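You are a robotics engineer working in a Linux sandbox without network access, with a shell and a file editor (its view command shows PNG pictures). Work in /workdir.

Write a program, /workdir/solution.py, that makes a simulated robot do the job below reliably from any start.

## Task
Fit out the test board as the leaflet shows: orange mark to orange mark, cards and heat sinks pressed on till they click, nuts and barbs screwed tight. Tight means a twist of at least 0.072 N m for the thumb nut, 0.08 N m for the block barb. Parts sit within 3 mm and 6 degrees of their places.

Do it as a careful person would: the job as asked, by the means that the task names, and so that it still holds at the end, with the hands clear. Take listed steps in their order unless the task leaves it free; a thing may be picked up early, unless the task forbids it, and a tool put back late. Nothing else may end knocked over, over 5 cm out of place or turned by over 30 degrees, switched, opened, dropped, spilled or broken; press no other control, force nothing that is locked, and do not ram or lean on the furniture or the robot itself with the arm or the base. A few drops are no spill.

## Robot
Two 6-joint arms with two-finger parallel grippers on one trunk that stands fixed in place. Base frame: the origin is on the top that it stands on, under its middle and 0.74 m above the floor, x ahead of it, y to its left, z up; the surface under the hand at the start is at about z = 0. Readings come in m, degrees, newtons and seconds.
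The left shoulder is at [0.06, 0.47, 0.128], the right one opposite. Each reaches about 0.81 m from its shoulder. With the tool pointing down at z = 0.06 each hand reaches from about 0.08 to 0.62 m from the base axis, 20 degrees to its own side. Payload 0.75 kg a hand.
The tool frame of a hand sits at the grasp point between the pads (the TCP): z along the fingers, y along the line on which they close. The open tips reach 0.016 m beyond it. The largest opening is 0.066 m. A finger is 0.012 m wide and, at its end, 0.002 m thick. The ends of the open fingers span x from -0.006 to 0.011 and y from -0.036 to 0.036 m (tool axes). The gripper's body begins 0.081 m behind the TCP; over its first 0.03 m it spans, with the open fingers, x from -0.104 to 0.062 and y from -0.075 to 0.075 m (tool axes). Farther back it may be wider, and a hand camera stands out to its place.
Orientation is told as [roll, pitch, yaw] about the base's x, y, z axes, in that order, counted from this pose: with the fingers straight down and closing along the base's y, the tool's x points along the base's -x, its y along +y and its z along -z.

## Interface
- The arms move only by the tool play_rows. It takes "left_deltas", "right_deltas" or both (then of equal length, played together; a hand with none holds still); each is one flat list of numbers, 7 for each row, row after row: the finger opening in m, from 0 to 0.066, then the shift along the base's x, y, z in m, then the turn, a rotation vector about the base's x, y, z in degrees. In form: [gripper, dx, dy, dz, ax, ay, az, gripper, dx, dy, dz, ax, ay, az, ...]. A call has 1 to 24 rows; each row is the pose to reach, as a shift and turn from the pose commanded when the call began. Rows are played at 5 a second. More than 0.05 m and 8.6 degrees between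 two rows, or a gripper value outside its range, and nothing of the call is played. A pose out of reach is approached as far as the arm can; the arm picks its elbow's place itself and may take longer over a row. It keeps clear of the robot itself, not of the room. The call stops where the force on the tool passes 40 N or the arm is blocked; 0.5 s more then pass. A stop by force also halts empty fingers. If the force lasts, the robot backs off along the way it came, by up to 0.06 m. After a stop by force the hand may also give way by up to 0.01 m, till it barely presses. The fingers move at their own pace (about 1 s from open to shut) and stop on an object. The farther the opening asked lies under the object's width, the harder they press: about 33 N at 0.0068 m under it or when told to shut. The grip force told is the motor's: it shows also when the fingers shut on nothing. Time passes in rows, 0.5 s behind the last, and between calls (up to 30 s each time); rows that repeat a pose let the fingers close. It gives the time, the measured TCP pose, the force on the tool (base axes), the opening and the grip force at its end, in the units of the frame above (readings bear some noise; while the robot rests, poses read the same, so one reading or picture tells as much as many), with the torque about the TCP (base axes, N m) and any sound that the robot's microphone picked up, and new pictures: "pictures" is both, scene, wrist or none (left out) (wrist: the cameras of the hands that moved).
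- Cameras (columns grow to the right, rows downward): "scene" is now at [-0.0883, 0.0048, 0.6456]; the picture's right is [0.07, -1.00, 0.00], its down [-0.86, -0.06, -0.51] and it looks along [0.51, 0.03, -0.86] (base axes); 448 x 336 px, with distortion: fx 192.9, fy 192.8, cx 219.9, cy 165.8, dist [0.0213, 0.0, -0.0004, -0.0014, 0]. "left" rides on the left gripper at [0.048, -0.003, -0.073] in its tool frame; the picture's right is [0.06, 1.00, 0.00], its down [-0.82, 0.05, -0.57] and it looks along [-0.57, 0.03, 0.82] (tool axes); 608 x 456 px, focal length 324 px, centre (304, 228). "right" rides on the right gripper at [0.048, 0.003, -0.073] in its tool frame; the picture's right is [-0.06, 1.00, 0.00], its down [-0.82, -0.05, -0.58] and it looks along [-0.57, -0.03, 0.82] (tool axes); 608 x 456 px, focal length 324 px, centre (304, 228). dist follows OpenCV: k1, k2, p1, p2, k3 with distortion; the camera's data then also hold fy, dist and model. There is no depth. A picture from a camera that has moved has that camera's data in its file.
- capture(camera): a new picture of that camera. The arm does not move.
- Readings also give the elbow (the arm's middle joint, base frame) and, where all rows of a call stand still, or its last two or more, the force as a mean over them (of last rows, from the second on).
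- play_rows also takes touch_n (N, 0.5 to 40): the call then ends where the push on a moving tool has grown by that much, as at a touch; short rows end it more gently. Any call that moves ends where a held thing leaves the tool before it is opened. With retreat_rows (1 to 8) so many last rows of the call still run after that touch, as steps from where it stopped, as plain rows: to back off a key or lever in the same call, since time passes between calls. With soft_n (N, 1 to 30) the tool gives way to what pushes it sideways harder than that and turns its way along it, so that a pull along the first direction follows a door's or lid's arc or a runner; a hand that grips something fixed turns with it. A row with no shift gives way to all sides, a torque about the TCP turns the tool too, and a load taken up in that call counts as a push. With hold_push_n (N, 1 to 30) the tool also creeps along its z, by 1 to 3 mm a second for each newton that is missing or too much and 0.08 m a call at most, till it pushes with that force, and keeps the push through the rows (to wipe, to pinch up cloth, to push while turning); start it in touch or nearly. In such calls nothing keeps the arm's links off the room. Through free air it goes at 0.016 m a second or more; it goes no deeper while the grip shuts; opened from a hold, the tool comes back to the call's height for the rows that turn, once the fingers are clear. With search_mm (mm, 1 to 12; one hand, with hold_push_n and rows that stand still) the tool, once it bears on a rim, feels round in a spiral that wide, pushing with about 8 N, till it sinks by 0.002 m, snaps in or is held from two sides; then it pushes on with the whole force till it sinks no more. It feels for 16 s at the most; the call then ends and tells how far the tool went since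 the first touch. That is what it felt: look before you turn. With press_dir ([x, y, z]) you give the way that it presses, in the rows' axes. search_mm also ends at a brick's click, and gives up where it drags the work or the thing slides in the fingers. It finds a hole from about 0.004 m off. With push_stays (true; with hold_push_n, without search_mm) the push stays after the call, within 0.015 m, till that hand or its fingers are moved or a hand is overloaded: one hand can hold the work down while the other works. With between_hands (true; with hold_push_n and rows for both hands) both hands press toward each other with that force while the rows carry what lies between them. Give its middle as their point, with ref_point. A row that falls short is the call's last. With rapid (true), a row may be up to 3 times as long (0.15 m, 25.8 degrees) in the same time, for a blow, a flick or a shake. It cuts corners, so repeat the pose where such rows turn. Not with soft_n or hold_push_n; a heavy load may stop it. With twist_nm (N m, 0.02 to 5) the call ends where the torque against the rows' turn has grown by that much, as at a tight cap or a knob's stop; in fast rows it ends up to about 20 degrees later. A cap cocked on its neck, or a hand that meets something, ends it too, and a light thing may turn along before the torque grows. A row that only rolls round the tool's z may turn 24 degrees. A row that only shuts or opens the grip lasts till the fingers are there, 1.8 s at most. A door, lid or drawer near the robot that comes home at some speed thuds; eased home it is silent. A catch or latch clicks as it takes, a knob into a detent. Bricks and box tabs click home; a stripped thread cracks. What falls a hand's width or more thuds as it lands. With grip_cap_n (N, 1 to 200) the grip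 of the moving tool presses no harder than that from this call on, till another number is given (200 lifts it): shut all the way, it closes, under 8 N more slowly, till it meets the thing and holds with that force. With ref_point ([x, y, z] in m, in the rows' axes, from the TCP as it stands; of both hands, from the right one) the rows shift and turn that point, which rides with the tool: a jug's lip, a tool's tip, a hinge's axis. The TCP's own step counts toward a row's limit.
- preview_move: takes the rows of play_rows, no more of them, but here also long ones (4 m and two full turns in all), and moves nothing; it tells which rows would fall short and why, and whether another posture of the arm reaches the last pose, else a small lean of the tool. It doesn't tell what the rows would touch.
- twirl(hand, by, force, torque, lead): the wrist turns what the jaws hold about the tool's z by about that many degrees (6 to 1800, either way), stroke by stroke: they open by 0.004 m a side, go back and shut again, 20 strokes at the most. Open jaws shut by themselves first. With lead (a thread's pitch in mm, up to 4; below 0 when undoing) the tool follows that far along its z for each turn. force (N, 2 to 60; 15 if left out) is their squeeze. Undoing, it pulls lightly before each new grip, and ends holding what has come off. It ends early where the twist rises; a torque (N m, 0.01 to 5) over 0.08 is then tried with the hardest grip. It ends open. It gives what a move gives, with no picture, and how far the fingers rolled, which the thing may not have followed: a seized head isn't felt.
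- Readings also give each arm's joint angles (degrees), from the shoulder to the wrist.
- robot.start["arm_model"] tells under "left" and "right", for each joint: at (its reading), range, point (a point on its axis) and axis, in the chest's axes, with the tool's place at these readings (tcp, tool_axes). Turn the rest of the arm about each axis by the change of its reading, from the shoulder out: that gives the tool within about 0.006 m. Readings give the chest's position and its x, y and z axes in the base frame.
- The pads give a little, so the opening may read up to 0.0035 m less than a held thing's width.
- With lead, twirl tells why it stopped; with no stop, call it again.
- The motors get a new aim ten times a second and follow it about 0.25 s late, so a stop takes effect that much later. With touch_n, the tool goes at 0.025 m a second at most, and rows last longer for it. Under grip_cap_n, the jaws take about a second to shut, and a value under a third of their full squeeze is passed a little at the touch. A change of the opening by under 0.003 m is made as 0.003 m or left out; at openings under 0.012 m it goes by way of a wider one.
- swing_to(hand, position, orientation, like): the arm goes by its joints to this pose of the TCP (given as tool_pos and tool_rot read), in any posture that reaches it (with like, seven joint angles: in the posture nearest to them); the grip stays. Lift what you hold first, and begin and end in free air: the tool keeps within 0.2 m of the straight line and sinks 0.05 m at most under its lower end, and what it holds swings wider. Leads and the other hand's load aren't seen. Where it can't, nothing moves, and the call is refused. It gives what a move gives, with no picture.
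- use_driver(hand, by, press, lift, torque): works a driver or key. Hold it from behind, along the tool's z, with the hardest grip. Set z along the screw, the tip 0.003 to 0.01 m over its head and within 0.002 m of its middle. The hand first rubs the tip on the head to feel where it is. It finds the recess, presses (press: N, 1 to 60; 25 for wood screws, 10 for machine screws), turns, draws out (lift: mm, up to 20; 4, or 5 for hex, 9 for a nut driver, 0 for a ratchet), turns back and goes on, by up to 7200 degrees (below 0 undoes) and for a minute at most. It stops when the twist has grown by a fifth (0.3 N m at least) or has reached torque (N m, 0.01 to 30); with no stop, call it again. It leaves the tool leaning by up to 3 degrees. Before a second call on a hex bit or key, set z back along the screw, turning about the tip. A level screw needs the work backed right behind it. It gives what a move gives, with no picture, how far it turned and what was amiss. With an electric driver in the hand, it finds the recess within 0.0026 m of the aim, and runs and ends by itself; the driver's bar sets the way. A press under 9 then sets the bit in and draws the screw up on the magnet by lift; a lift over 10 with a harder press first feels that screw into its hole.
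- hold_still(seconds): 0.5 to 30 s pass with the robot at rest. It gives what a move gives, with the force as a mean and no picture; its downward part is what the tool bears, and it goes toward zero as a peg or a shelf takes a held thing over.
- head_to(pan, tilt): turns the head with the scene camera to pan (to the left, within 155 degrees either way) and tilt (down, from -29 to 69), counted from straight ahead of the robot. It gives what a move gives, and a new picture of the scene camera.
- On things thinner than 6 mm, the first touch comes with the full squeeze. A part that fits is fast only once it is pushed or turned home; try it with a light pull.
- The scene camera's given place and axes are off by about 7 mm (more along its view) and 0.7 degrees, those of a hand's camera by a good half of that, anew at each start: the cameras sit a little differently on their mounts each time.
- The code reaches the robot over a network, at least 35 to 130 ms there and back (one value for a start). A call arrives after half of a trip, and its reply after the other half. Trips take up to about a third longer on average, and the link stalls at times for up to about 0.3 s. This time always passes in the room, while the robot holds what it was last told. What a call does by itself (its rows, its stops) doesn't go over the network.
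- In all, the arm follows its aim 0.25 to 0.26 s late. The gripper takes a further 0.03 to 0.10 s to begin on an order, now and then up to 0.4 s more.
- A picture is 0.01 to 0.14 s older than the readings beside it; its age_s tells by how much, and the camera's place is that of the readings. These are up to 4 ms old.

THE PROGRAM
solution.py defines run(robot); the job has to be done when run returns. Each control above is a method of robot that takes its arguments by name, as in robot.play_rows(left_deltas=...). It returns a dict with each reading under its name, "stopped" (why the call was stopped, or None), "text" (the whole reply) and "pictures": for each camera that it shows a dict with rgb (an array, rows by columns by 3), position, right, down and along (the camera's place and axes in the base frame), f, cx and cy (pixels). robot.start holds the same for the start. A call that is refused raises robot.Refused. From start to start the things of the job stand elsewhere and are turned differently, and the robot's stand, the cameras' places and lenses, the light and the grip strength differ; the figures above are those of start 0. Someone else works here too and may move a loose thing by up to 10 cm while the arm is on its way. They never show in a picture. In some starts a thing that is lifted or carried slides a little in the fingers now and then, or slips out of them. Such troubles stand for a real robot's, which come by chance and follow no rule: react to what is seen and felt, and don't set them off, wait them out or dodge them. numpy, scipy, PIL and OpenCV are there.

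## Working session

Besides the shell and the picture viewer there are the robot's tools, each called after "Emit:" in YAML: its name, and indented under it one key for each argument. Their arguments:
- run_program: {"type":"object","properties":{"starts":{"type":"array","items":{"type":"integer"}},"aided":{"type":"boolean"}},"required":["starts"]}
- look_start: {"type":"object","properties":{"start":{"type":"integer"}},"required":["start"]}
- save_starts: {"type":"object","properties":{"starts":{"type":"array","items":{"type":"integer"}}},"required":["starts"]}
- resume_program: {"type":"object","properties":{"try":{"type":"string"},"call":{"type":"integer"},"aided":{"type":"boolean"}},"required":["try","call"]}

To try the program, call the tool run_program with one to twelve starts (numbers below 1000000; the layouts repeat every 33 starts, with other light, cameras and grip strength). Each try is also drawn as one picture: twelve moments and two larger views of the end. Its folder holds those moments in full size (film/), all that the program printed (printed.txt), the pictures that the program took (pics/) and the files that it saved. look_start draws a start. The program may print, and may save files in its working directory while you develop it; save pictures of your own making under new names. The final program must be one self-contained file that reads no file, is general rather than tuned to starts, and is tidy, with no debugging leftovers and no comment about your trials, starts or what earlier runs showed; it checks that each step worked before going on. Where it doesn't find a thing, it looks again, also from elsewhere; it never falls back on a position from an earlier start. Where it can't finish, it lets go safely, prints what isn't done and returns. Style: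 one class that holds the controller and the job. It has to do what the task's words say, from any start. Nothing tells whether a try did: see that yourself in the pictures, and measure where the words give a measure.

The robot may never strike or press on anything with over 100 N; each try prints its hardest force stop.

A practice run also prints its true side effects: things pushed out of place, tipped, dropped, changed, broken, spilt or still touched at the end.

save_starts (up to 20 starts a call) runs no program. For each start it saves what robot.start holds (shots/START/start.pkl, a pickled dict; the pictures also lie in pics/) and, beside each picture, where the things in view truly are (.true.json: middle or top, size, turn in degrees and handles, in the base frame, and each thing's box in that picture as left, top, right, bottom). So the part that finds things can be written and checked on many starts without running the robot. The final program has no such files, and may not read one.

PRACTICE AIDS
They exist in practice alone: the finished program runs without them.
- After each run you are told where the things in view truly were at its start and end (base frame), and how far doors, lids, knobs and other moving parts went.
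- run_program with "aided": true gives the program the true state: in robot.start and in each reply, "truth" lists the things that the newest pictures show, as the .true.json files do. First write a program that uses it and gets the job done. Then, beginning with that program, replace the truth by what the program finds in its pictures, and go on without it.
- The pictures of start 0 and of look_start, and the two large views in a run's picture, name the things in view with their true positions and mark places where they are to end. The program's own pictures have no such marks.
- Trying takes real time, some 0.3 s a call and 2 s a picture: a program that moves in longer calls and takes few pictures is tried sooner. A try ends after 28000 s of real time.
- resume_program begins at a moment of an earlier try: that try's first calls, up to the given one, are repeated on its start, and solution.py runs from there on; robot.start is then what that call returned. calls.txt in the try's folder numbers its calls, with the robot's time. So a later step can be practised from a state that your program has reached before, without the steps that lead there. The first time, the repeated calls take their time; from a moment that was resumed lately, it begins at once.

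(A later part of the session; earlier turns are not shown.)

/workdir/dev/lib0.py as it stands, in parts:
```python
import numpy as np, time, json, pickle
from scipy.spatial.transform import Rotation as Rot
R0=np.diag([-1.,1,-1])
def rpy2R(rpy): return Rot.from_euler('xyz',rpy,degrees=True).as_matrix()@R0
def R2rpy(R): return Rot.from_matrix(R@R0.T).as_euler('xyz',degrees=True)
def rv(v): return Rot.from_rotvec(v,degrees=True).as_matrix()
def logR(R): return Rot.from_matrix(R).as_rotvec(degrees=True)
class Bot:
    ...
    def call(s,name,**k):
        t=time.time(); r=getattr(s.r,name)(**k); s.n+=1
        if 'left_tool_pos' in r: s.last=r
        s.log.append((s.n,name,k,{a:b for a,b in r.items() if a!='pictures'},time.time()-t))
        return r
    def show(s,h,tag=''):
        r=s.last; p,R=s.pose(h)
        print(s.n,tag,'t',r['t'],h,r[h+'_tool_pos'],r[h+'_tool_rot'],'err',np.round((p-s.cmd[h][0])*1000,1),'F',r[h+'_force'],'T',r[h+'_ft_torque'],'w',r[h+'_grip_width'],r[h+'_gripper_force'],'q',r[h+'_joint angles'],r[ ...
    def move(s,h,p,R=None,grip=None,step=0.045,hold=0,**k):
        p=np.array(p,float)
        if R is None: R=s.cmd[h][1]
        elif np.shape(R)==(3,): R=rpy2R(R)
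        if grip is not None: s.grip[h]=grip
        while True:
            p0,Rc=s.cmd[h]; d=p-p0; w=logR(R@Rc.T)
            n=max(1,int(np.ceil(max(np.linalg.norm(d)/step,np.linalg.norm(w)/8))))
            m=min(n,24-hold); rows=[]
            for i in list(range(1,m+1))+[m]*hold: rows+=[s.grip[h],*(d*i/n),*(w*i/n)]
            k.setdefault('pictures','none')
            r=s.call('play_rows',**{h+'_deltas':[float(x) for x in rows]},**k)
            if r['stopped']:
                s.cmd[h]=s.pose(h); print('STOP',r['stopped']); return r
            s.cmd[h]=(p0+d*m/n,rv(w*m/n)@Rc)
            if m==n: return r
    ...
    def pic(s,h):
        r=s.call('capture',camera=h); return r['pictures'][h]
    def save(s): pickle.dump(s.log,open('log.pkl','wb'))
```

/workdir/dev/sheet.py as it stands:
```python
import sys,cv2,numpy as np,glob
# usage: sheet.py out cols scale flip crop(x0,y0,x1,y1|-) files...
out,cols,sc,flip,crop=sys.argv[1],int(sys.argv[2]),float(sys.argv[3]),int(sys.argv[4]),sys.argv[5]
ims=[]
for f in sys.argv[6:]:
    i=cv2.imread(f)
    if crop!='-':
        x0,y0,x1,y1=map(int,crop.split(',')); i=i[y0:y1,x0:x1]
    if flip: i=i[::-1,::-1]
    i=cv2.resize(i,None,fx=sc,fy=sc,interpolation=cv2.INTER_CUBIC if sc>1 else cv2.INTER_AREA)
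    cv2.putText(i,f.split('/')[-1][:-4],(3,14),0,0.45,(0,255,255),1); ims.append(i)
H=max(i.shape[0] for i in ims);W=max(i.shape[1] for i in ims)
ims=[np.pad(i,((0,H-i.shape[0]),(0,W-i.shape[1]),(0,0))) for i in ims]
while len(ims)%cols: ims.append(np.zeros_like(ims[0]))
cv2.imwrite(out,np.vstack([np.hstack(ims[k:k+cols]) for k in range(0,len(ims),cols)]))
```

View /workdir/v/a.png

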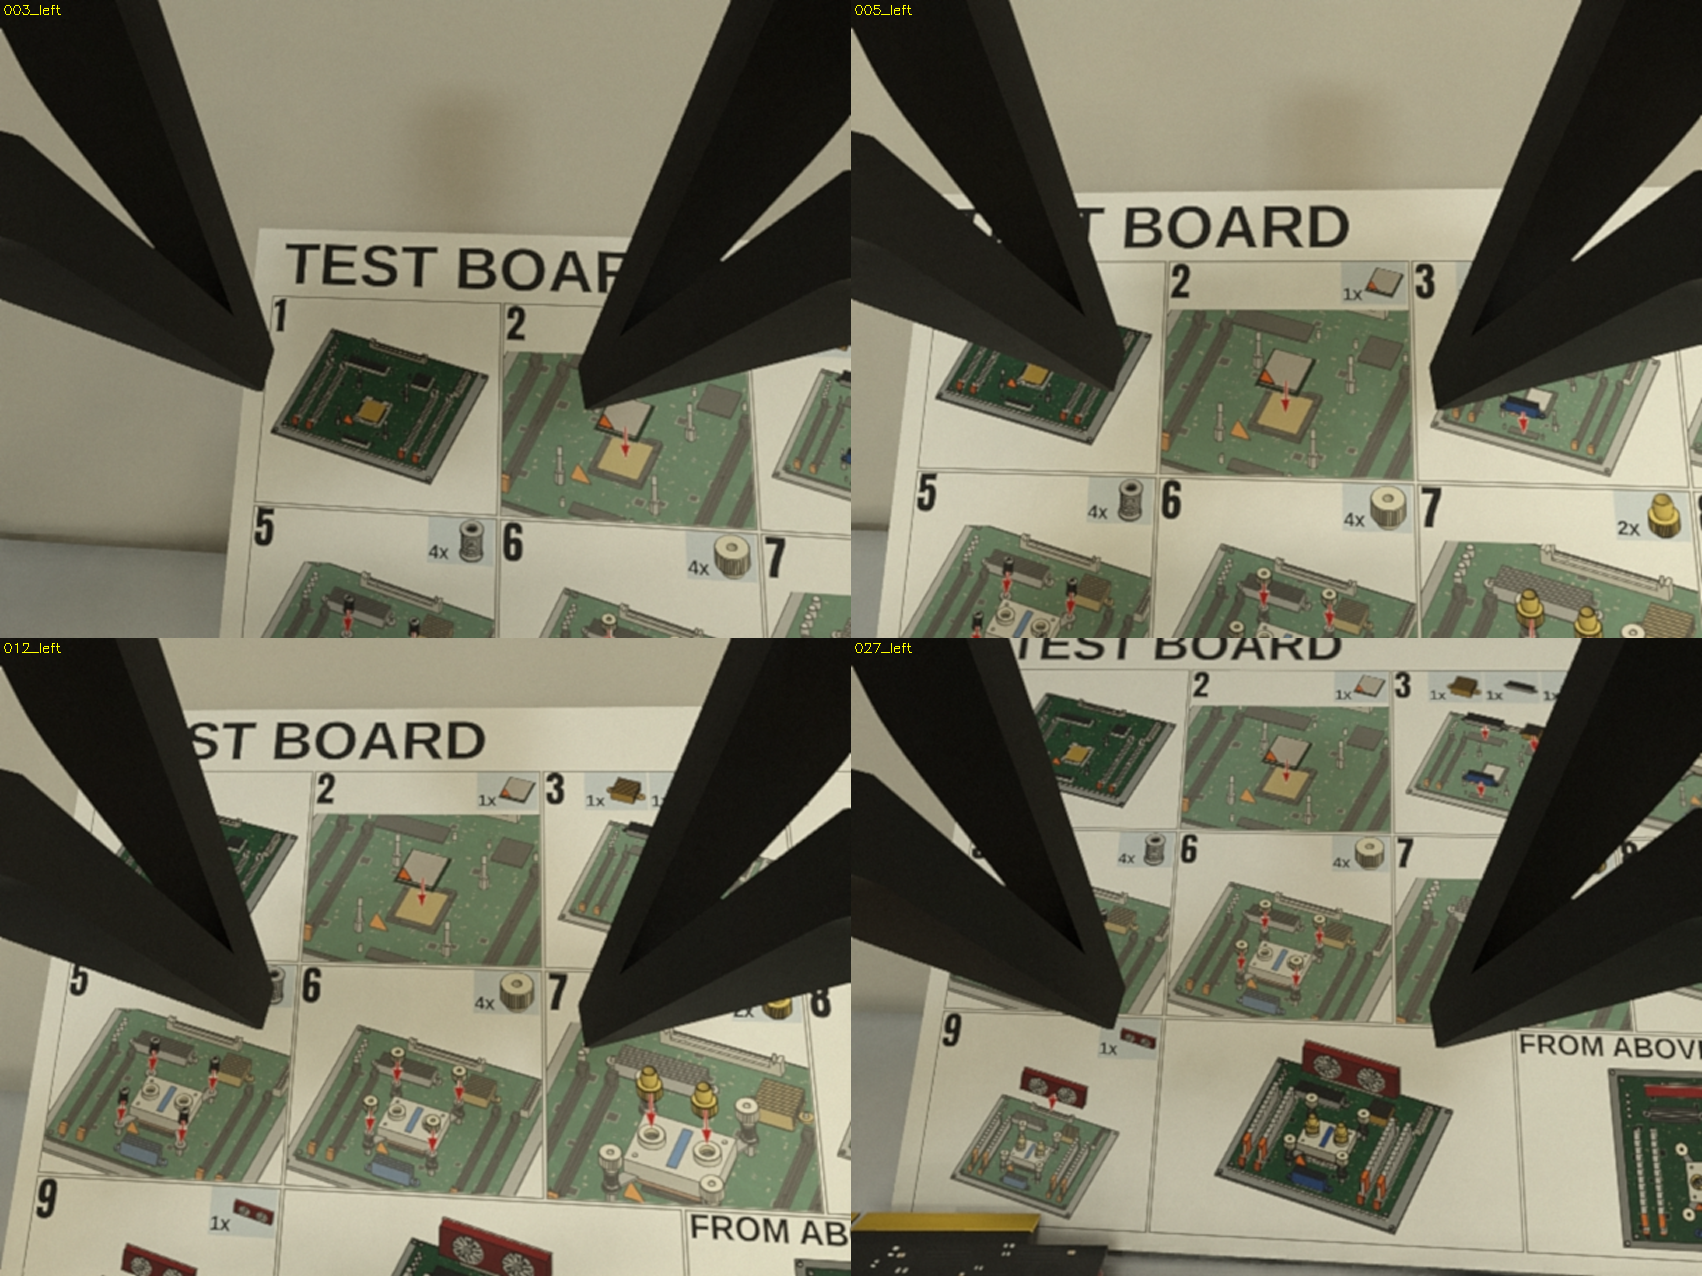

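```bash
cd /workdir; cat > dev/kin.py <<'EOF'
import numpy as np
from scipy.spatial.transform import Rotation as Rot
IDX=[0,1,3,4,5,6]
def rot(a,t):
    K=np.array([[0,-a[2],a[1]],[a[2],0,-a[0]],[-a[1],a[0],0]]); return np.eye(3)+np.sin(t)*K+(1-np.cos(t))*K@K
class Arm:
    def __init__(s,start,h):
        m=start['arm_model'][h]; c=np.array(start['chest position']); A=np.array(start['chest axes']).T
        s.at=np.radians(m['at'])[IDX]; s.rng=np.radians(m['range'])[IDX]
        s.pt=np.array(m['point'])[IDX]@A.T+c; s.ax=np.array(m['axis'])[IDX]@A.T; s.ax/=np.linalg.norm(s.ax,axis=1)[:,None]
        s.p0=A@m['tcp']+c; u,_,vt=np.linalg.svd(A@np.array(m['tool_axes']).T); s.R0=u@vt
    def fk(s,q,jac=False):
        R=np.eye(3); t=np.zeros(3); P=[];X=[]
        for i in range(6):
            P.append(R@s.pt[i]+t); X.append(R@s.ax[i])
            Q=rot(s.ax[i],q[i]-s.at[i]); t=t+R@(s.pt[i]-Q@s.pt[i]); R=R@Q
        p=R@s.p0+t; R=R@s.R0
        if not jac: return p,R
        P=np.array(P);X=np.array(X)
        return p,R,np.vstack([np.cross(X,p-P).T,X.T]),P
    def ik(s,p,R,q):
        q=np.array(q,float)
        for i in range(60):
            p1,R1,J,_=s.fk(q,True); e=np.r_[p-p1,Rot.from_matrix(R@R1.T).as_rotvec()]
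            if np.abs(e).max()<1e-6: break
            d=np.linalg.solve(J.T@J+1e-6*np.eye(6),J.T@e); d*=min(1,0.3/np.abs(d).max()); q=np.clip(q+d,s.rng[:,0],s.rng[:,1])
        return q,np.abs(e).max()
EOF
python3 - <<'EOF'
import sys; sys.path.insert(0,'/workdir/dev')
from kin import *; from lib0 import *
np.set_printoptions(precision=4,suppress=True,linewidth=150)
for n in [0,5]:
  st=pickle.load(open(f'/workdir/shots/{n}/start.pkl','rb'))
  for h in ['left','right']:
    a=Arm(st,h); p,R,J,P=a.fk(np.zeros(6),True); print(h,p,R.ravel()); print(np.c_[P,J[3:].T])
st=pickle.load(open(f'/workdir/shots/0/start.pkl','rb'));a=Arm(st,'left')
L=pickle.load(open('/workdir/runs/005_start0/log.pkl','rb'))
for l in L[1:20:2]:
    r=l[3]; p,R=a.fk(np.radians(r['left_joint angles'])[IDX]); print((p-r['left_tool_pos'])*1000,logR(R@rpy2R(r['left_tool_rot']).T))
print(L[5][3]['text'])
EOF
```

```text
left [0.1193 0.47   0.9278] [ 1.      0.0009 -0.0009 -0.0009  1.      0.0001  0.0009 -0.0001  1.    ]
[[ 0.0598  0.47    0.0801  0.      0.     -1.    ]
 [ 0.0598  0.47    0.1281  0.      1.      0.    ]
 [ 0.1194  0.47    0.4281  0.      1.      0.    ]
 [ 0.1193  0.47    0.6281  0.0001 -0.0001 -1.    ]
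 [ 0.1193  0.47    0.7281  0.0001  1.     -0.0001]
 [ 0.1194  0.47    0.8328  0.0001 -0.0001 -1.    ]]
right [ 0.1193 -0.47    0.9278] [ 1.     -0.0008 -0.0009  0.0008  1.     -0.0001  0.0009  0.0001  1.    ]
[[ 0.0598 -0.47    0.0801  0.      0.      1.    ]
 [ 0.0598 -0.47    0.1281  0.0001  1.      0.    ]
 [ 0.1194 -0.47    0.4281  0.0001  1.      0.    ]
 [ 0.1194 -0.47    0.6281 -0.     -0.      1.    ]
 [ 0.1193 -0.4701  0.7281  0.      1.      0.    ]
 [ 0.1193 -0.47    0.8328 -0.0001 -0.      1.    ]]
left [0.1192 0.47   0.9278] [ 1.      0.0008 -0.001  -0.0008  1.      0.0001  0.001  -0.0001  1.    ]
[[ 0.0599  0.47    0.08    0.      0.     -1.    ]
 [ 0.0599  0.47    0.128  -0.      1.      0.    ]
 [ 0.1194  0.4701  0.428  -0.      1.     -0.    ]
 [ 0.1193  0.47    0.628   0.0001  0.     -1.    ]
 [ 0.1193  0.47    0.728   0.      1.     -0.    ]
 [ 0.1193  0.47    0.8328  0.0003 -0.0001 -1.    ]]
right [ 0.1194 -0.47    0.9276] [ 1.     -0.0009 -0.0007  0.0009  1.      0.0001  0.0007 -0.0001  1.    ]
[[ 0.0599 -0.47    0.08    0.      0.      1.    ]
 [ 0.0599 -0.47    0.128   0.0001  1.      0.    ]
 [ 0.1195 -0.47    0.428   0.0001  1.      0.    ]
 [ 0.1195 -0.47    0.6279  0.0001  0.      1.    ]
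 [ 0.1195 -0.47    0.7279 -0.      1.     -0.0001]
 [ 0.1195 -0.47    0.8326  0.0001  0.0001  1.    ]]
[-0.1712 -0.3361 -0.4737] [ 0.0329  0.0086 -0.0537]
[-0.3433 -0.428   0.6529] [-0.0313 -0.1109  0.0035]
[-0.5403 -0.4652  0.6972] [-0.0474 -0.0453 -0.064 ]
[-0.5395 -0.1134  0.4332] [ 0.0286 -0.0097 -0.0158]
[-0.0844  0.614  -0.0654] [0.0546 0.0045 0.0216]
[0.1224 0.2965 0.5408] [-0.0733 -0.0345  0.0243]
[-0.2129  0.1684  0.1858] [ 0.0346  0.0565 -0.044 ]
[-0.3721  0.1235 -0.1054] [ 0.0616  0.0243 -0.0514]
[0.0111 0.1822 0.079 ] [-0.0682  0.0127 -0.0149]
[-0.0797  0.0933 -0.3336] [0.0419 0.0641 0.0631]
t: 5.6
left_tool_pos: [0.5604, 0.1164, 0.26]
left_tool_rot: [1.0, -33.7, -1.0]
left_force: [1.5, -2.3, -1.8]
left_ft_torque: [0.03, 0.13, 0.04]
left_grip_width: 0.066
left_gripper_force: 0.1
left_joint angles: [42.4, 48.6, 0.0, 12.5, -22.3, 92.7, 35.3]
left_elbow: [0.2549, 0.2921, 0.2819]
left hand out of reach, approached as far as the arm can: row 1 (row 1: the arm is stretched; short by 0.038 m and 0.0 degrees)
right_tool_pos: [0.2495, -0.2968, 0.2569]
right_tool_rot: [0.5, -0.2, 0.0]
right_force: [3.0, 1.7, 1.5]
right_ft_torque: [0.08, -0.03, -0.01]
right_grip_width: 0.066
right_gripper_force: 0.2
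right_joint angles: [42.2, -19.4, 0.0, 104.5, 0.3, 94.6, 42.3]
right_elbow: [0.028, -0.499, 0.431]
left joints allow a turn about the tool's z of: [210.0, -140.0]
chest position: [-0.0002, 0.0, 0.1281]
chest axes: [[1.0, 0.0, 0.0], [0.0, 1.0, 0.0], [0.0, 0.0, 1.0]]
head pan, tilt: [3.8, 59.1]
```

```bash
cd /workdir; cat > dev/kin.py <<'EOF'
import numpy as np
from scipy.spatial.transform import Rotation as Rot
IDX=[0,1,3,4,5,6]
def Ry(t): c,s=np.cos(t),np.sin(t); return np.array([[c,0,s],[0,1,0],[-s,0,c]])
def Rz(t): c,s=np.cos(t),np.sin(t); return np.array([[c,-s,0],[s,c,0],[0,0,1]])
def Rx(t): c,s=np.cos(t),np.sin(t); return np.array([[1,0,0],[0,c,-s],[0,s,c]])
UP=np.array([0.05955,0,0.3]); FORE=0.3; HAND=0.1997
RNG=np.radians([[-175,175],[-104,70],[2,178],[-175,175],[-105,126],[-175,175]])
def sh(h): return np.array([0.0599,0.47 if h=='left' else -0.47,0.128])
def theta(h,q7):
    s=-1 if h=='left' else 1
    return np.radians(q7)[IDX]*[s,1,1,s,1,s]
def fk(h,q,jac=False):
    S=sh(h); A=Rz(q[0]); B=A@Ry(q[1]); E=S+B@UP; C=B@Ry(q[2]); W=E+C[:,2]*FORE; D=C@Rz(q[3]); F=D@Ry(q[4]); R=F@Rz(q[5]); p=W+R[:,2]*HAND
    if not jac: return p,R
    X=np.array([[0,0,1],A[:,1],A[:,1],C[:,2],D[:,1],R[:,2]]); P=np.array([S,S,E,W,W,W])
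    return p,R,np.vstack([np.cross(X,p-P).T,X.T]),P
def ik(h,p,R,flip=False):
    d=p-R[:,2]*HAND-sh(h); a=np.arctan2(d[1],d[0]); r=np.hypot(d[0],d[1]); L=np.linalg.norm(UP); o=np.arctan2(UP[0],UP[2]); D=np.linalg.norm(d)
    c=(D*D-L*L-FORE**2)/(2*L*FORE)
    if abs(c)>1: return None
    e=np.arccos(c); b=np.arctan2(r,d[2])-np.arctan2(FORE*np.sin(e),L+FORE*np.cos(e))-o; e+=o
    M=(Rz(a)@Ry(b+e)).T@R; g=-1 if flip else 1
    return np.array([a,b,e,np.arctan2(g*M[1,2],g*M[0,2]),g*np.arccos(np.clip(M[2,2],-1,1)),np.arctan2(g*M[2,1],-g*M[2,0])])
def ok(q): return q is not None and (q>RNG[:,0]).all() and (q<RNG[:,1]).all()
EOF
python3 - <<'EOF'
import re
s=open('/workdir/dev/lib0.py').read()
s=s.replace("import numpy as np, time, json, pickle","import numpy as np, time, json, pickle\nfrom kin import *")
s=s.replace("""        if grip is not None: s.grip[h]=grip
""","""        if grip is not None: s.grip[h]=grip
        if not ok(ik(h,p,R)): print('UNREACHABLE',h,p,R2rpy(R)); return None
""")
s=s.replace("s.log.append((s.n,name,k,{a:b for a,b in r.items() if a!='pictures'},time.time()-t))","s.log.append((s.n,name,k,{a:b for a,b in r.items()},dict(s.cmd),time.time()-t))")
open('/workdir/dev/lib0.py','w').write(s)
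EOF
python3 - <<'EOF'
import sys; sys.path.insert(0,'/workdir/dev')
from lib0 import *
np.set_printoptions(precision=3,suppress=True,linewidth=150)
L=pickle.load(open('/workdir/runs/005_start0/log.pkl','rb'))
for l in L[1:20:4]:
  for h in ['left','right']:
    r=l[3]; q=theta(h,r[h+'_joint angles']); p,R=fk(h,q); print((p-r[h+'_tool_pos'])*1000,logR(R@rpy2R(r[h+'_tool_rot']).T), np.degrees(ik(h,p,R)-q))
EOF
cat > solution.py <<'EOF'
import sys; sys.path.insert(0,'/workdir/dev')
from lib0 import *
def run(robot):
    b=Bot(robot)
    def go(h,p,r):
        if b.move(h,p,r): b.show(h); b.pic(h)
    b.move('left',[0.25,0.35,0.25],[0,0,0])
    for p in [[0.5,-0.02,0.22],[0.5,-0.07,0.22],[0.5,-0.07,0.15]]: go('right',p,[0,-35,0])
    go('right',[0.47,-0.06,0.1],[0,-20,0])
    go('right',[0.3,-0.3,0.2],[0,0,0])
    go('left',[0.28,0.06,0.16],[0,20,0])
    go('left',[0.28,0.06,0.10],[0,20,0])
    go('left',[0.22,0.06,0.07],[0,0,0])
    go('left',[0.29,0.06,0.06],[0,0,0])
    go('left',[0.36,0.06,0.06],[0,0,0])
    go('left',[0.42,0.08,0.06],[0,0,0])
    go('left',[0.29,0.13,0.06],[0,0,0])
    b.save()
EOF
```

```text
[-0.13  -0.352 -0.588] [ 0.062  0.058 -0.092] [ 0.  0. -0.  0.  0.  0.]
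[-0.023  0.086  0.204] [ 0.058  0.031 -0.076] [-0. -0.  0.  0.  0. -0.]
[-0.47  -0.488  0.588] [-0.018  0.003 -0.101] [-0.  0. -0.  0.  0.  0.]
[-0.306 -0.152 -0.222] [-0.077  0.179 -0.075] [-0. -0. -0.  0.  0.  0.]
[-0.038  0.582 -0.169] [ 0.083  0.054 -0.017] [-0. -0.  0.  0.  0. -0.]
[-0.106  0.048 -0.022] [-0.077  0.078  0.025] [-0. -0. -0.  0.  0.  0.]
[-0.197  0.146  0.073] [ 0.062  0.107 -0.084] [-0. -0.  0. -0.  0. -0.]
[-0.173  0.097  0.225] [0.09  0.004 0.125] [ 0. -0.  0.  0.  0.  0.]
[ 0.003  0.156 -0.035] [-0.043  0.064 -0.056] [ 0.  0. -0. -0.  0.  0.]
[-0.298  0.093 -0.199] [0.023 0.078 0.125] [-0. -0.  0.  0.  0.  0.]
```

Emit:
run_program:
  starts: [0,7]
  aided: true

```text
start 0: the program ran to its end; ended at 16 s after 23 calls; force stops 0; side effects: none; picture: runs/006_start0/film.png
truly, at the start (base frame, m): processor middle [0.243, -0.183, 0.016], turned 0.0 degrees; water block middle [0.416, -0.236, 0.014], turned -174.0 degrees; mounting spring middle [0.43, -0.151, 0.009], turned -143.0 degrees; narrow heat sink middle [0.298, 0.428, 0.007], turned 167.0 degrees; long heat sink middle [0.055, 0.15, 0.007], turned 35.0 degrees; square heat sink middle [0.487, 0.466, 0.008], turned -48.0 degrees; thumb nut middle [0.193, 0.047, 0.008], turned 87.0 degrees; thumb nut middle [0.136, -0.098, 0.008], turned 3.0 degrees; thumb nut middle [0.068, -0.311, 0.008], turned -9.0 degrees; thumb nut middle [0.069, -0.225, 0.008], turned 89.0 degrees; block barb middle [0.317, -0.274, 0.014], turned -47.0 degrees; block barb middle [0.564, -0.176, 0.01], turned 1.0 degrees; memory stick middle [0.295, 0.308, 0.022], turned -90.0 degrees; memory stick middle [0.295, 0.276, 0.022], turned -90.0 degrees; memory stick middle [0.295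, 0.244, 0.022], turned 90.0 degrees; memory stick middle [0.295, 0.212, 0.022], turned -90.0 degrees
truly, at the end (base frame, m): processor middle [0.243, -0.183, 0.016], turned 0.0 degrees; water block middle [0.416, -0.236, 0.014], turned -174.0 degrees; narrow heat sink middle [0.298, 0.428, 0.007], turned 167.0 degrees; long heat sink middle [0.055, 0.15, 0.007], turned 35.0 degrees; thumb nut middle [0.143, -0.001, 0.008], turned 85.0 degrees; thumb nut middle [0.136, -0.098, 0.008], turned 3.0 degrees; thumb nut middle [0.068, -0.311, 0.008], turned -9.0 degrees; thumb nut middle [0.069, -0.225, 0.008], turned 89.0 degrees; block barb middle [0.317, -0.274, 0.014], turned -47.0 degrees; block barb middle [0.564, -0.176, 0.01], turned 1.0 degrees; memory stick middle [0.295, 0.308, 0.022], turned -90.0 degrees; memory stick middle [0.295, 0.276, 0.022], turned -90.0 degrees; memory stick middle [0.295, 0.244, 0.022], turned 90.0 degrees; memory stick middle [0.295, 0.212, 0.022], turned -90.0 degrees; graphics card middle [0.499, 0.262, 0.008], turned -87.0 degrees; silver bent tube middle [0.331, -0.446, 0.052], turned 34.0 degrees
UNREACHABLE right [ 0.5  -0.02  0.22] [  0. -35.   0.]
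2  t 2.8 right [0.4999, -0.0679, 0.2055] [-0.8, -33.8, 1.3] err [ -0.1   2.1 -14.5] F [8.3, 9.4, 2.4] T [-0.02, 0.09, -0.01] w 0.066 0.0 q [50.7, 35.1, 0.0, 48.7, -26.5, 75.0, 51.7] None 1.94s
4  t 3.9 right [0.499, -0.0718, 0.1389] [-0.6, -34.3, 0.9] err [ -1.   -1.8 -11.1] F [5.2, 6.7, 1.2] T [-0.02, 0.08, -0.04] w 0.066 0.1 q [50.7, 34.2, 0.0, 63.2, -29.4, 62.8, 59.0] None 0.87s
6  t 4.9 right [0.4636, -0.062, 0.1009] [0.0, -20.2, 0.8] err [-6.4 -2.   0.9] F [-4.2, -6.3, -1.9] T [0.01, -0.09, 0.02] w 0.066 0.0 q [50.6, 37.5, 0.0, 60.4, -16.3, 69.5, 53.7] None 1.36s
8  t 6.9 right [0.3025, -0.2998, 0.2048] [0.6, -0.3, -0.1] err [2.5 0.2 4.8] F [4.5, 2.5, 1.5] T [0.01, -0.11, 0.04] w 0.066 0.1 q [34.8, -12.0, 0.0, 107.6, 0.4, 83.9, 34.9] None 1.58s
10  t 8.9 left [0.2772, 0.0617, 0.157] [0.4, 19.6, 0.3] err [-2.8  1.7 -3. ] F [-4.4, 5.6, -0.2] T [-0.07, -0.12, 0.0] w 0.066 0.1 q [55.2, 29.3, 0.0, 63.7, 16.0, 98.5, 56.2] None 2.32s
12  t 9.9 left [0.2781, 0.0586, 0.1035] [-0.3, 19.6, 0.2] err [-1.9 -1.4  3.5] F [1.4, -2.8, 2.1] T [0.04, 0.12, -0.04] w 0.066 0.1 q [55.2, 31.1, 0.0, 70.8, 16.2, 89.3, 53.6] None 0.93s
14  t 11.1 left [0.2174, 0.0616, 0.0627] [1.1, 0.5, -0.3] err [-2.6  1.6 -7.3] F [1.8, -6.7, -0.5] T [0.05, 0.09, 0.01] w 0.066 0.0 q [68.9, 22.0, 0.0, 91.9, 0.1, 67.3, 68.5] None 1.61s
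16  t 12.2 left [0.2885, 0.0666, 0.0595] [0.2, 0.0, 0.1] err [-1.5  6.6 -0.5] F [-2.7, 6.2, -0.5] T [-0.12, -0.08, 0.0] w 0.066 0.0 q [60.5, 26.2, 0.0, 85.6, -0.1, 68.4, 60.6] None 1.77s
18  t 13.2 left [0.3573, 0.0664, 0.0567] [0.3, 0.1, 0.1] err [-2.7  6.4 -3.3] F [-3.4, 5.4, -0.7] T [-0.09, -0.07, -0.01] w 0.066 0.1 q [53.6, 33.6, 0.0, 73.6, 0.0, 73.1, 53.7] None 1.00s
20  t 14.2 left [0.4183, 0.0862, 0.0559] [0.3, 0.2, 0.1] err [-1.7  6.2 -4.1] F [-4.8, 5.0, -0.7] T [-0.05, -0.1, 0.01] w 0.066 0.0 q [47.0, 38.8, 0.0, 64.5, 0.0, 77.0, 47.0] None 1.52s
22  t 15.6 left [0.2897, 0.1317, 0.0531] [0.8, 0.3, -0.1] err [-0.3  1.7 -6.9] F [4.5, -4.6, -1.1] T [0.02, 0.05, 0.03] w 0.066 0.0 q [55.9, 17.7, 0.0, 100.7, -0.2, 62.4, 55.9] None 1.93s

start 7: the program ran to its end; ended at 17 s after 23 calls; force stops 0; side effects: none; picture: runs/006_start7/film.png
truly, at the start (base frame, m): processor middle [0.233, -0.205, 0.011], turned 3.0 degrees; water block middle [0.377, -0.214, 0.014], turned 63.0 degrees; mounting spring middle [0.025, -0.341, 0.009], turned 92.0 degrees; mounting spring middle [0.286, -0.136, 0.009], turned -168.0 degrees; narrow heat sink middle [0.113, 0.265, 0.007], turned -97.0 degrees; long heat sink middle [0.036, 0.261, 0.007], turned -38.0 degrees; square heat sink middle [0.315, 0.372, 0.008], turned 62.0 degrees; thumb nut middle [0.061, -0.047, 0.008], turned -161.0 degrees; thumb nut middle [0.132, -0.263, 0.008], turned -22.0 degrees; thumb nut middle [0.045, -0.193, 0.008], turned -109.0 degrees; thumb nut middle [0.232, -0.109, 0.013], turned -165.0 degrees; block barb middle [0.383, -0.129, 0.01], turned -111.0 degrees; block barb middle [0.094, -0.114, 0.01], turned -59.0 degrees; memory stick middle [0.245, 0.308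, 0.022], turned -90.0 degrees; memory stick middle [0.245, 0.276, 0.022], turned -90.0 degrees; memory stick middle [0.245, 0.244, 0.022], turned 90.0 degrees
truly, at the end (base frame, m): processor middle [0.233, -0.205, 0.011], turned 3.0 degrees; water block middle [0.377, -0.214, 0.014], turned 63.0 degrees; mounting spring middle [0.025, -0.341, 0.009], turned 92.0 degrees; mounting spring middle [0.286, -0.136, 0.009], turned -168.0 degrees; narrow heat sink middle [0.113, 0.265, 0.007], turned -97.0 degrees; long heat sink middle [0.036, 0.261, 0.007], turned -38.0 degrees; square heat sink middle [0.315, 0.372, 0.008], turned 62.0 degrees; thumb nut middle [0.061, -0.047, 0.008], turned -161.0 degrees; thumb nut middle [0.132, -0.263, 0.008], turned -22.0 degrees; thumb nut middle [0.045, -0.193, 0.008], turned -109.0 degrees; block barb middle [0.383, -0.129, 0.01], turned -111.0 degrees; block barb middle [0.094, -0.114, 0.01], turned -59.0 degrees; memory stick middle [0.245, 0.308, 0.022], turned -90.0 degrees; memory stick middle [0.245, 0.276, 0.022], turned -90.0 degrees; memory stick middle [0.245, 0.244, 0.022], turned 90.0 degrees; memory stick middle [0.245, 0.212, 0.022], turned -90.0 degrees
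UNREACHABLE right [ 0.5  -0.02  0.22] [  0. -35.   0.]
2  t 3.0 right [0.4987, -0.0702, 0.2183] [-0.4, -34.2, 0.6] err [-1.3 -0.2 -1.7] F [-5.7, -6.2, -2.4] T [-0.05, 0.12, -0.05] w 0.066 0.1 q [50.8, 34.6, 0.0, 47.3, -26.6, 76.4, 51.5] None 1.53s
4  t 4.1 right [0.4996, -0.0698, 0.1482] [-0.2, -34.6, 0.4] err [-0.4  0.2 -1.8] F [2.2, 2.2, 0.4] T [-0.05, 0.07, -0.05] w 0.066 0.0 q [50.8, 34.2, 0.0, 61.6, -29.3, 63.9, 58.8] None 1.53s
6  t 5.2 right [0.468, -0.0608, 0.0994] [0.0, -20.5, 0.6] err [-2.  -0.8 -0.6] F [-5.4, -6.9, -0.5] T [0.06, -0.09, 0.0] w 0.066 0.0 q [50.4, 38.4, 0.0, 59.1, -16.5, 69.8, 53.8] None 1.48s
8  t 7.3 right [0.3007, -0.2981, 0.2037] [0.5, -0.1, 0.0] err [0.7 1.9 3.7] F [3.6, 2.1, 0.8] T [0.04, -0.04, -0.01] w 0.066 0.1 q [35.3, -12.0, 0.0, 107.8, 0.3, 83.8, 35.2] None 2.28s
10  t 9.4 left [0.2775, 0.0648, 0.1605] [0.2, 19.7, 0.3] err [-2.5  4.8  0.5] F [-3.8, 4.8, -1.2] T [-0.08, -0.07, 0.02] w 0.066 0.0 q [54.9, 28.6, 0.0, 64.1, 16.2, 98.6, 56.0] None 2.81s
12  t 10.6 left [0.2788, 0.0613, 0.1025] [-0.2, 19.8, 0.3] err [-1.2  1.3  2.5] F [0.2, -0.3, 1.5] T [0.1, 0.09, -0.04] w 0.066 0.1 q [54.9, 30.9, 0.0, 71.4, 16.3, 89.1, 53.3] None 1.78s
14  t 12.1 left [0.2146, 0.063, 0.0633] [0.9, 0.7, 0.0] err [-5.4  3.  -6.7] F [2.3, -5.4, -0.6] T [0.05, 0.13, 0.01] w 0.066 0.1 q [69.1, 21.5, 0.0, 92.5, 0.4, 67.1, 68.8] None 1.50s
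16  t 13.2 left [0.2844, 0.0635, 0.0595] [-0.1, 0.1, 0.3] err [-5.6  3.5 -0.5] F [-2.2, 3.5, 0.0] T [-0.12, -0.08, 0.02] w 0.066 0.0 q [61.0, 26.2, 0.0, 85.6, 0.2, 68.2, 61.2] None 1.02s
18  t 14.2 left [0.3573, 0.0667, 0.0602] [0.0, 0.2, 0.3] err [-2.7  6.7  0.2] F [-3.6, 4.9, -0.4] T [-0.09, -0.08, 0.01] w 0.066 0.0 q [53.5, 33.2, 0.0, 73.6, 0.2, 73.4, 53.8] None 1.54s
20  t 15.3 left [0.4169, 0.0836, 0.0586] [0.0, 0.3, 0.4] err [-3.1  3.6 -1.4] F [-5.0, 5.4, -1.3] T [-0.03, -0.07, -0.02] w 0.066 0.0 q [47.2, 38.7, 0.0, 64.1, 0.2, 77.4, 47.5] None 0.94s
22  t 16.8 left [0.2914, 0.1323, 0.0557] [0.6, 0.7, -0.1] err [ 1.4  2.3 -4.3] F [2.8, -4.0, -1.5] T [0.09, 0.06, 0.04] w 0.066 0.1 q [55.5, 17.6, 0.0, 100.3, 0.3, 63.0, 55.2] None 1.75s
```

```bash
cd /workdir; ls -la --time-style=full-iso runs/*/solution.py runs/*/log.pkl runs/*/film.png
```

```text
-rw-r--r-- 1 agent agent  880244 1970-01-01 00:00:00.000000000 +0000 runs/004_start0/film.png
-rw-r--r-- 1 agent agent     812 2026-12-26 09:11:32.563861816 +0000 runs/004_start0/solution.py
-rw-r--r-- 1 agent agent  996288 1970-01-01 00:00:00.000000000 +0000 runs/005_start0/film.png
-rw-r--r-- 1 agent agent  120211 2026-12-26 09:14:11.929547789 +0000 runs/005_start0/log.pkl
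-rw-r--r-- 1 agent agent     765 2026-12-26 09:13:30.765885850 +0000 runs/005_start0/solution.py
-rw-r--r-- 1 agent agent  927591 1970-01-01 00:00:00.000000000 +0000 runs/006_start0/film.png
-rw-r--r-- 1 agent agent 9235328 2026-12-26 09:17:13.209479846 +0000 runs/006_start0/log.pkl
-rw-r--r-- 1 agent agent     675 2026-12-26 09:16:42.257324774 +0000 runs/006_start0/solution.py
-rw-r--r-- 1 agent agent  981802 1970-01-01 00:00:00.000000000 +0000 runs/006_start7/film.png
-rw-r--r-- 1 agent agent 9235427 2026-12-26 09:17:15.517479956 +0000 runs/006_start7/log.pkl
-rw-r--r-- 1 agent agent     675 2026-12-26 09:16:42.179552378 +0000 runs/006_start7/solution.py
```

```bash
cd /workdir; P=runs/006_start0/pics; ls $P/*.png | xargs -n1 basename | tr '\n' ' '; python3 dev/sheet.py v/a.png 3 1.5 1 100,0,508,330 $P/003_right.png $P/005_right.png $P/007_right.png
```

```text
000_left.png 000_right.png 000_scene.png 003_right.png 005_right.png 007_right.png 010_right.png 012_left.png 014_left.png 016_left.png 019_left.png 021_left.png 023_left.png 025_left.png 
```

View /workdir/v/a.png

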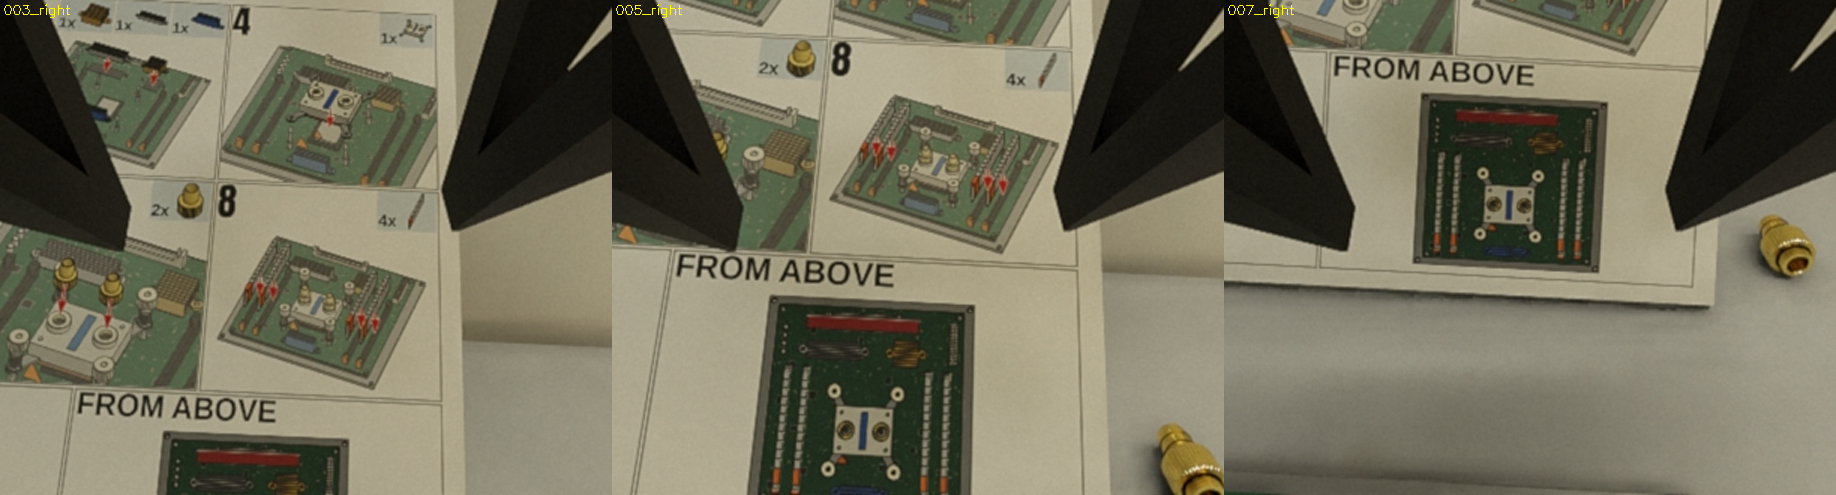

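```bash
cd /workdir; P=runs/006_start0/pics; Q=runs/006_start7/pics; python3 dev/sheet.py v/a.png 2 1.5 1 - $P/012_left.png $Q/012_left.png $P/016_left.png $P/023_left.png
```

```text
(no output)
```

View /workdir/v/a.png

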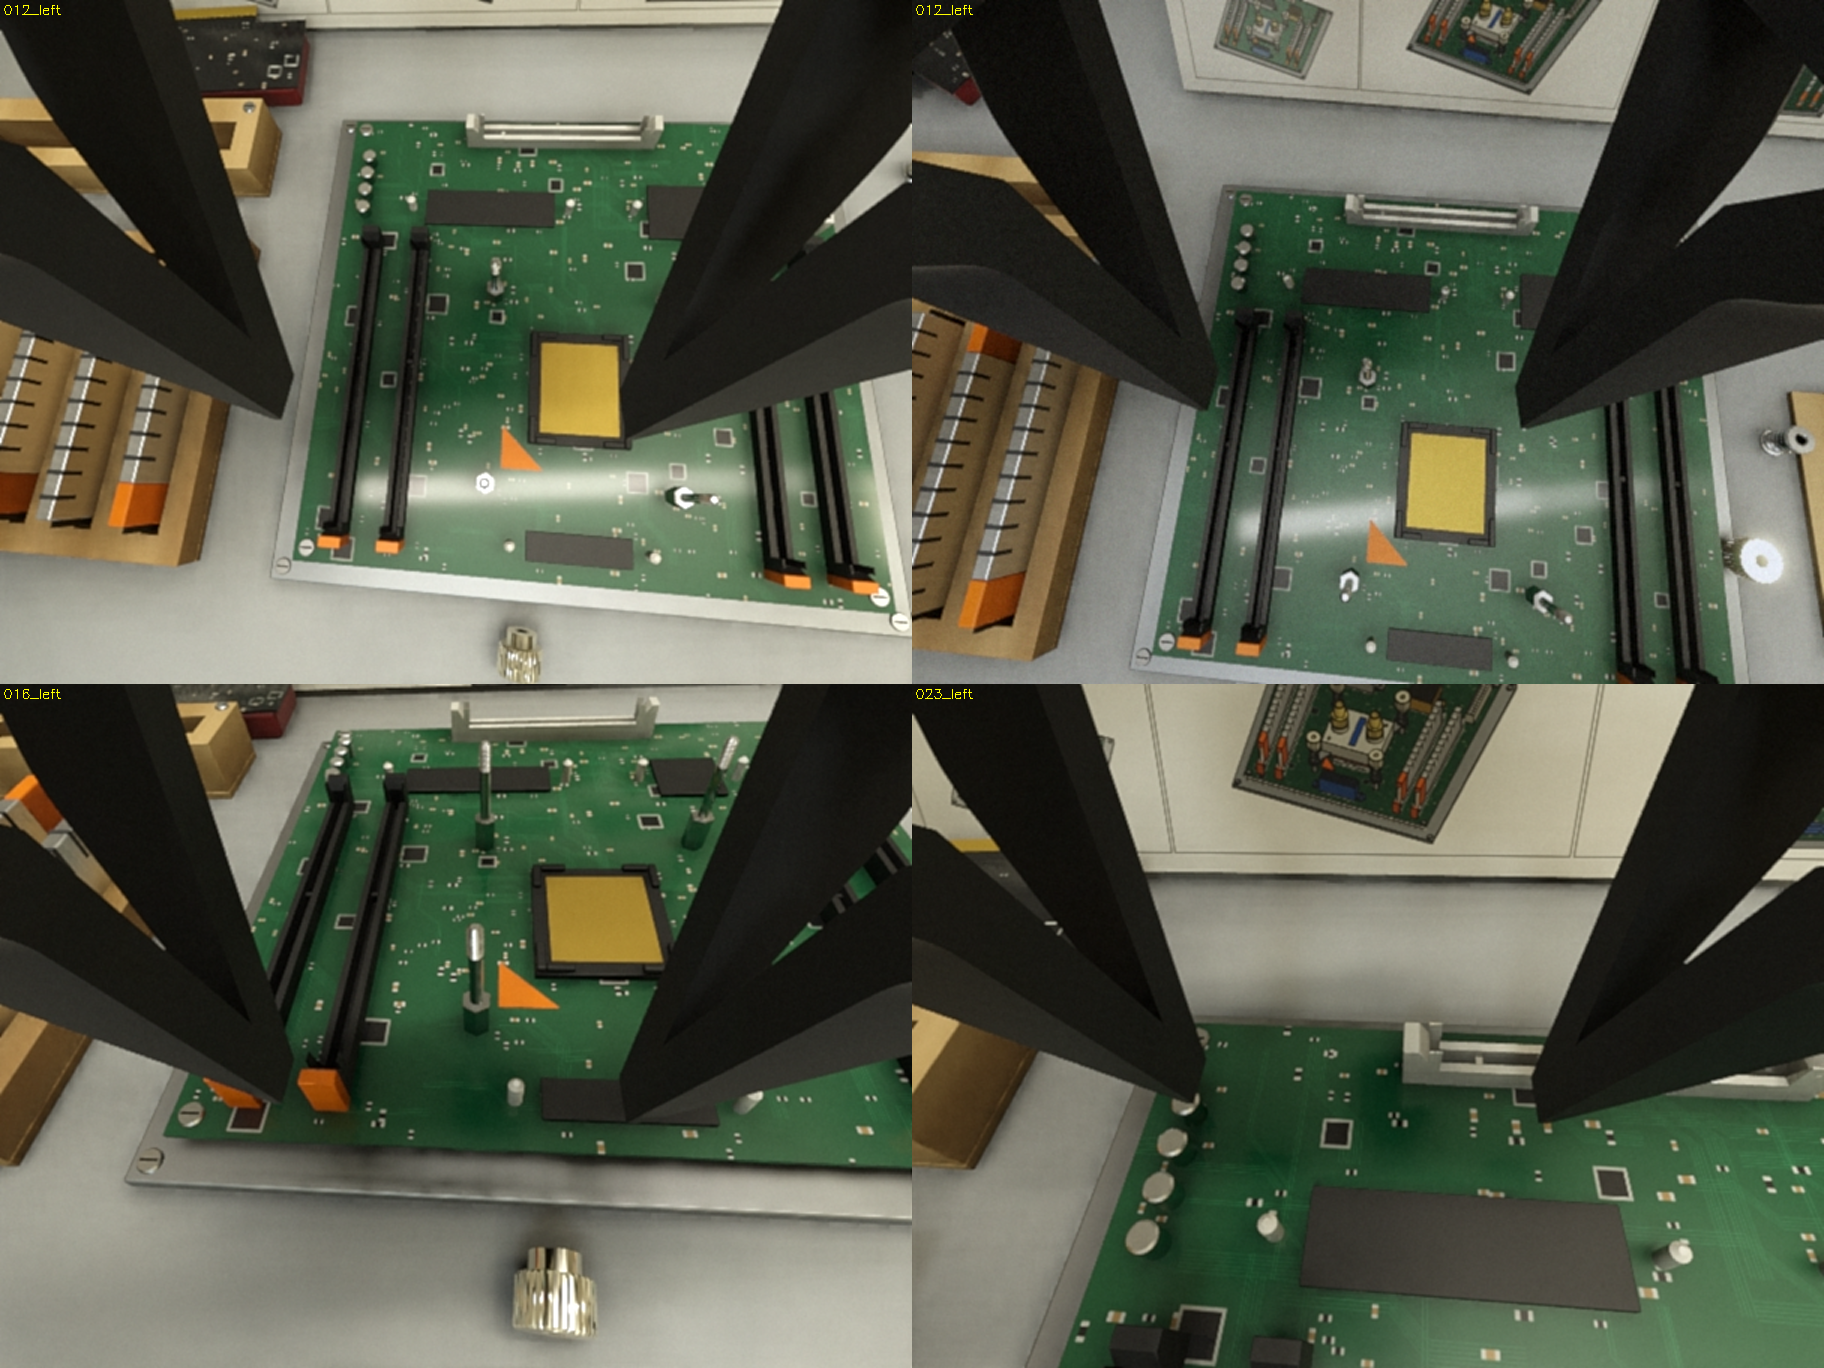

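```bash
cd /workdir; cat > solution.py <<'EOF'
import sys; sys.path.insert(0,'/workdir/dev')
from lib0 import *
CAM=np.array([0.048,0,-0.073]); AL=np.array([-0.57,0,0.82])
def run(robot):
    sys.stdout=open('out.txt','w')
    b=Bot(robot)
    def view(h,c,d,tilt,yaws,tag):
        a=np.degrees(np.arctan2(c[1]-sh(h)[1],c[0]-sh(h)[0]))
        for y in yaws:
            R=rpy2R([0,tilt,a+y]); dirn=rv(R[:,1]*-14)@(R@AL)
            p=np.array(c)-dirn*d-R@CAM
            if not ok(ik(h,p,R)): print('skip',tag,y); continue
            b.move(h,p,R); b.show(h,tag); b.pic(h)
    def up(h): b.move(h,b.cmd[h][0]*[1,1,0]+[0,0,0.15])
    b.move('right',[0.25,-0.35,0.2],[0,0,0])
    for tag,c,d in [('narrow',[0.298,0.428,0.007],0.14),('square',[0.487,0.466,0.008],0.14),('card',[0.499,0.262,0.008],0.19),('mem',[0.295,0.26,0.03],0.19),('long',[0.055,0.15,0.007],0.14)]:
        view('left',c,d,15,[0,60,120],tag); view('left',c,d+0.02,-15,[120,40,-40,-120],tag); up('left'); b.move('left',b.cmd['left'][0],[0,0,-30])
    b.move('left',[0.25,0.35,0.2],[0,0,0])
    for tag,c,d in [('cpu',[0.243,-0.183,0.016],0.14),('block',[0.416,-0.236,0.014],0.16),('barb',[0.317,-0.274,0.014],0.14),('spring',[0.43,-0.151,0.009],0.14),('nut',[0.136,-0.098,0.008],0.13)]:
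        view('right',c,d,15,[0,60,120],tag); view('right',c,d+0.02,-15,[120,40,-40,-120],tag); up('right'); b.move('right',b.cmd['right'][0],[0,0,30])
    b.save(); sys.stdout.flush()
EOF
```

```text
(no output)
```

Emit:
run_program:
  starts: [0]
  aided: true

```text
start 0: the program ran to its end; ended at 176 s after 161 calls; force stops 12, the hardest at 60 N; side effects: none; picture: runs/007_start0/film.png
truly, at the start (base frame, m): processor middle [0.243, -0.183, 0.016], turned 0.0 degrees; water block middle [0.416, -0.236, 0.014], turned -174.0 degrees; mounting spring middle [0.43, -0.151, 0.009], turned -143.0 degrees; narrow heat sink middle [0.298, 0.428, 0.007], turned 167.0 degrees; long heat sink middle [0.055, 0.15, 0.007], turned 35.0 degrees; square heat sink middle [0.487, 0.466, 0.008], turned -48.0 degrees; thumb nut middle [0.193, 0.047, 0.008], turned 87.0 degrees; thumb nut middle [0.136, -0.098, 0.008], turned 3.0 degrees; thumb nut middle [0.068, -0.311, 0.008], turned -9.0 degrees; thumb nut middle [0.069, -0.225, 0.008], turned 89.0 degrees; block barb middle [0.317, -0.274, 0.014], turned -47.0 degrees; block barb middle [0.564, -0.176, 0.01], turned 1.0 degrees; memory stick middle [0.295, 0.308, 0.022], turned -90.0 degrees; memory stick middle [0.295, 0.276, 0.022], turned -90.0 degrees; memory stick middle [0.295, 0.244, 0.022], turned 90.0 degrees; memory stick middle [0.295, 0.212, 0.022], turned -90.0 degrees
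truly, at the end (base frame, m): processor middle [0.244, -0.183, 0.016], turned 6.0 degrees; water block middle [0.402, -0.291, 0.014], turned 166.0 degrees; mounting spring middle [0.169, -0.135, 0.009], turned 48.0 degrees; mounting spring middle [0.43, -0.151, 0.009], turned -143.0 degrees; narrow heat sink middle [0.298, 0.428, 0.007], turned 167.0 degrees; long heat sink middle [0.055, 0.15, 0.007], turned 35.0 degrees; thumb nut middle [0.193, 0.047, 0.008], turned 87.0 degrees; thumb nut middle [0.136, -0.098, 0.008], turned 3.0 degrees; thumb nut middle [0.068, -0.311, 0.008], turned -9.0 degrees; thumb nut middle [0.069, -0.225, 0.008], turned 89.0 degrees; block barb middle [0.564, -0.29, 0.01], turned 91.0 degrees; memory stick middle [0.295, 0.308, 0.022], turned -90.0 degrees; memory stick middle [0.295, 0.276, 0.022], turned -90.0 degrees; memory stick middle [0.295, 0.244, 0.022], turned 90.0 degrees; memory stick middle [0.295, 0.211, 0.022], turned -90.0 degrees; graphics card middle [0.484, 0.276, 0.008], turned -90.0 degrees
```

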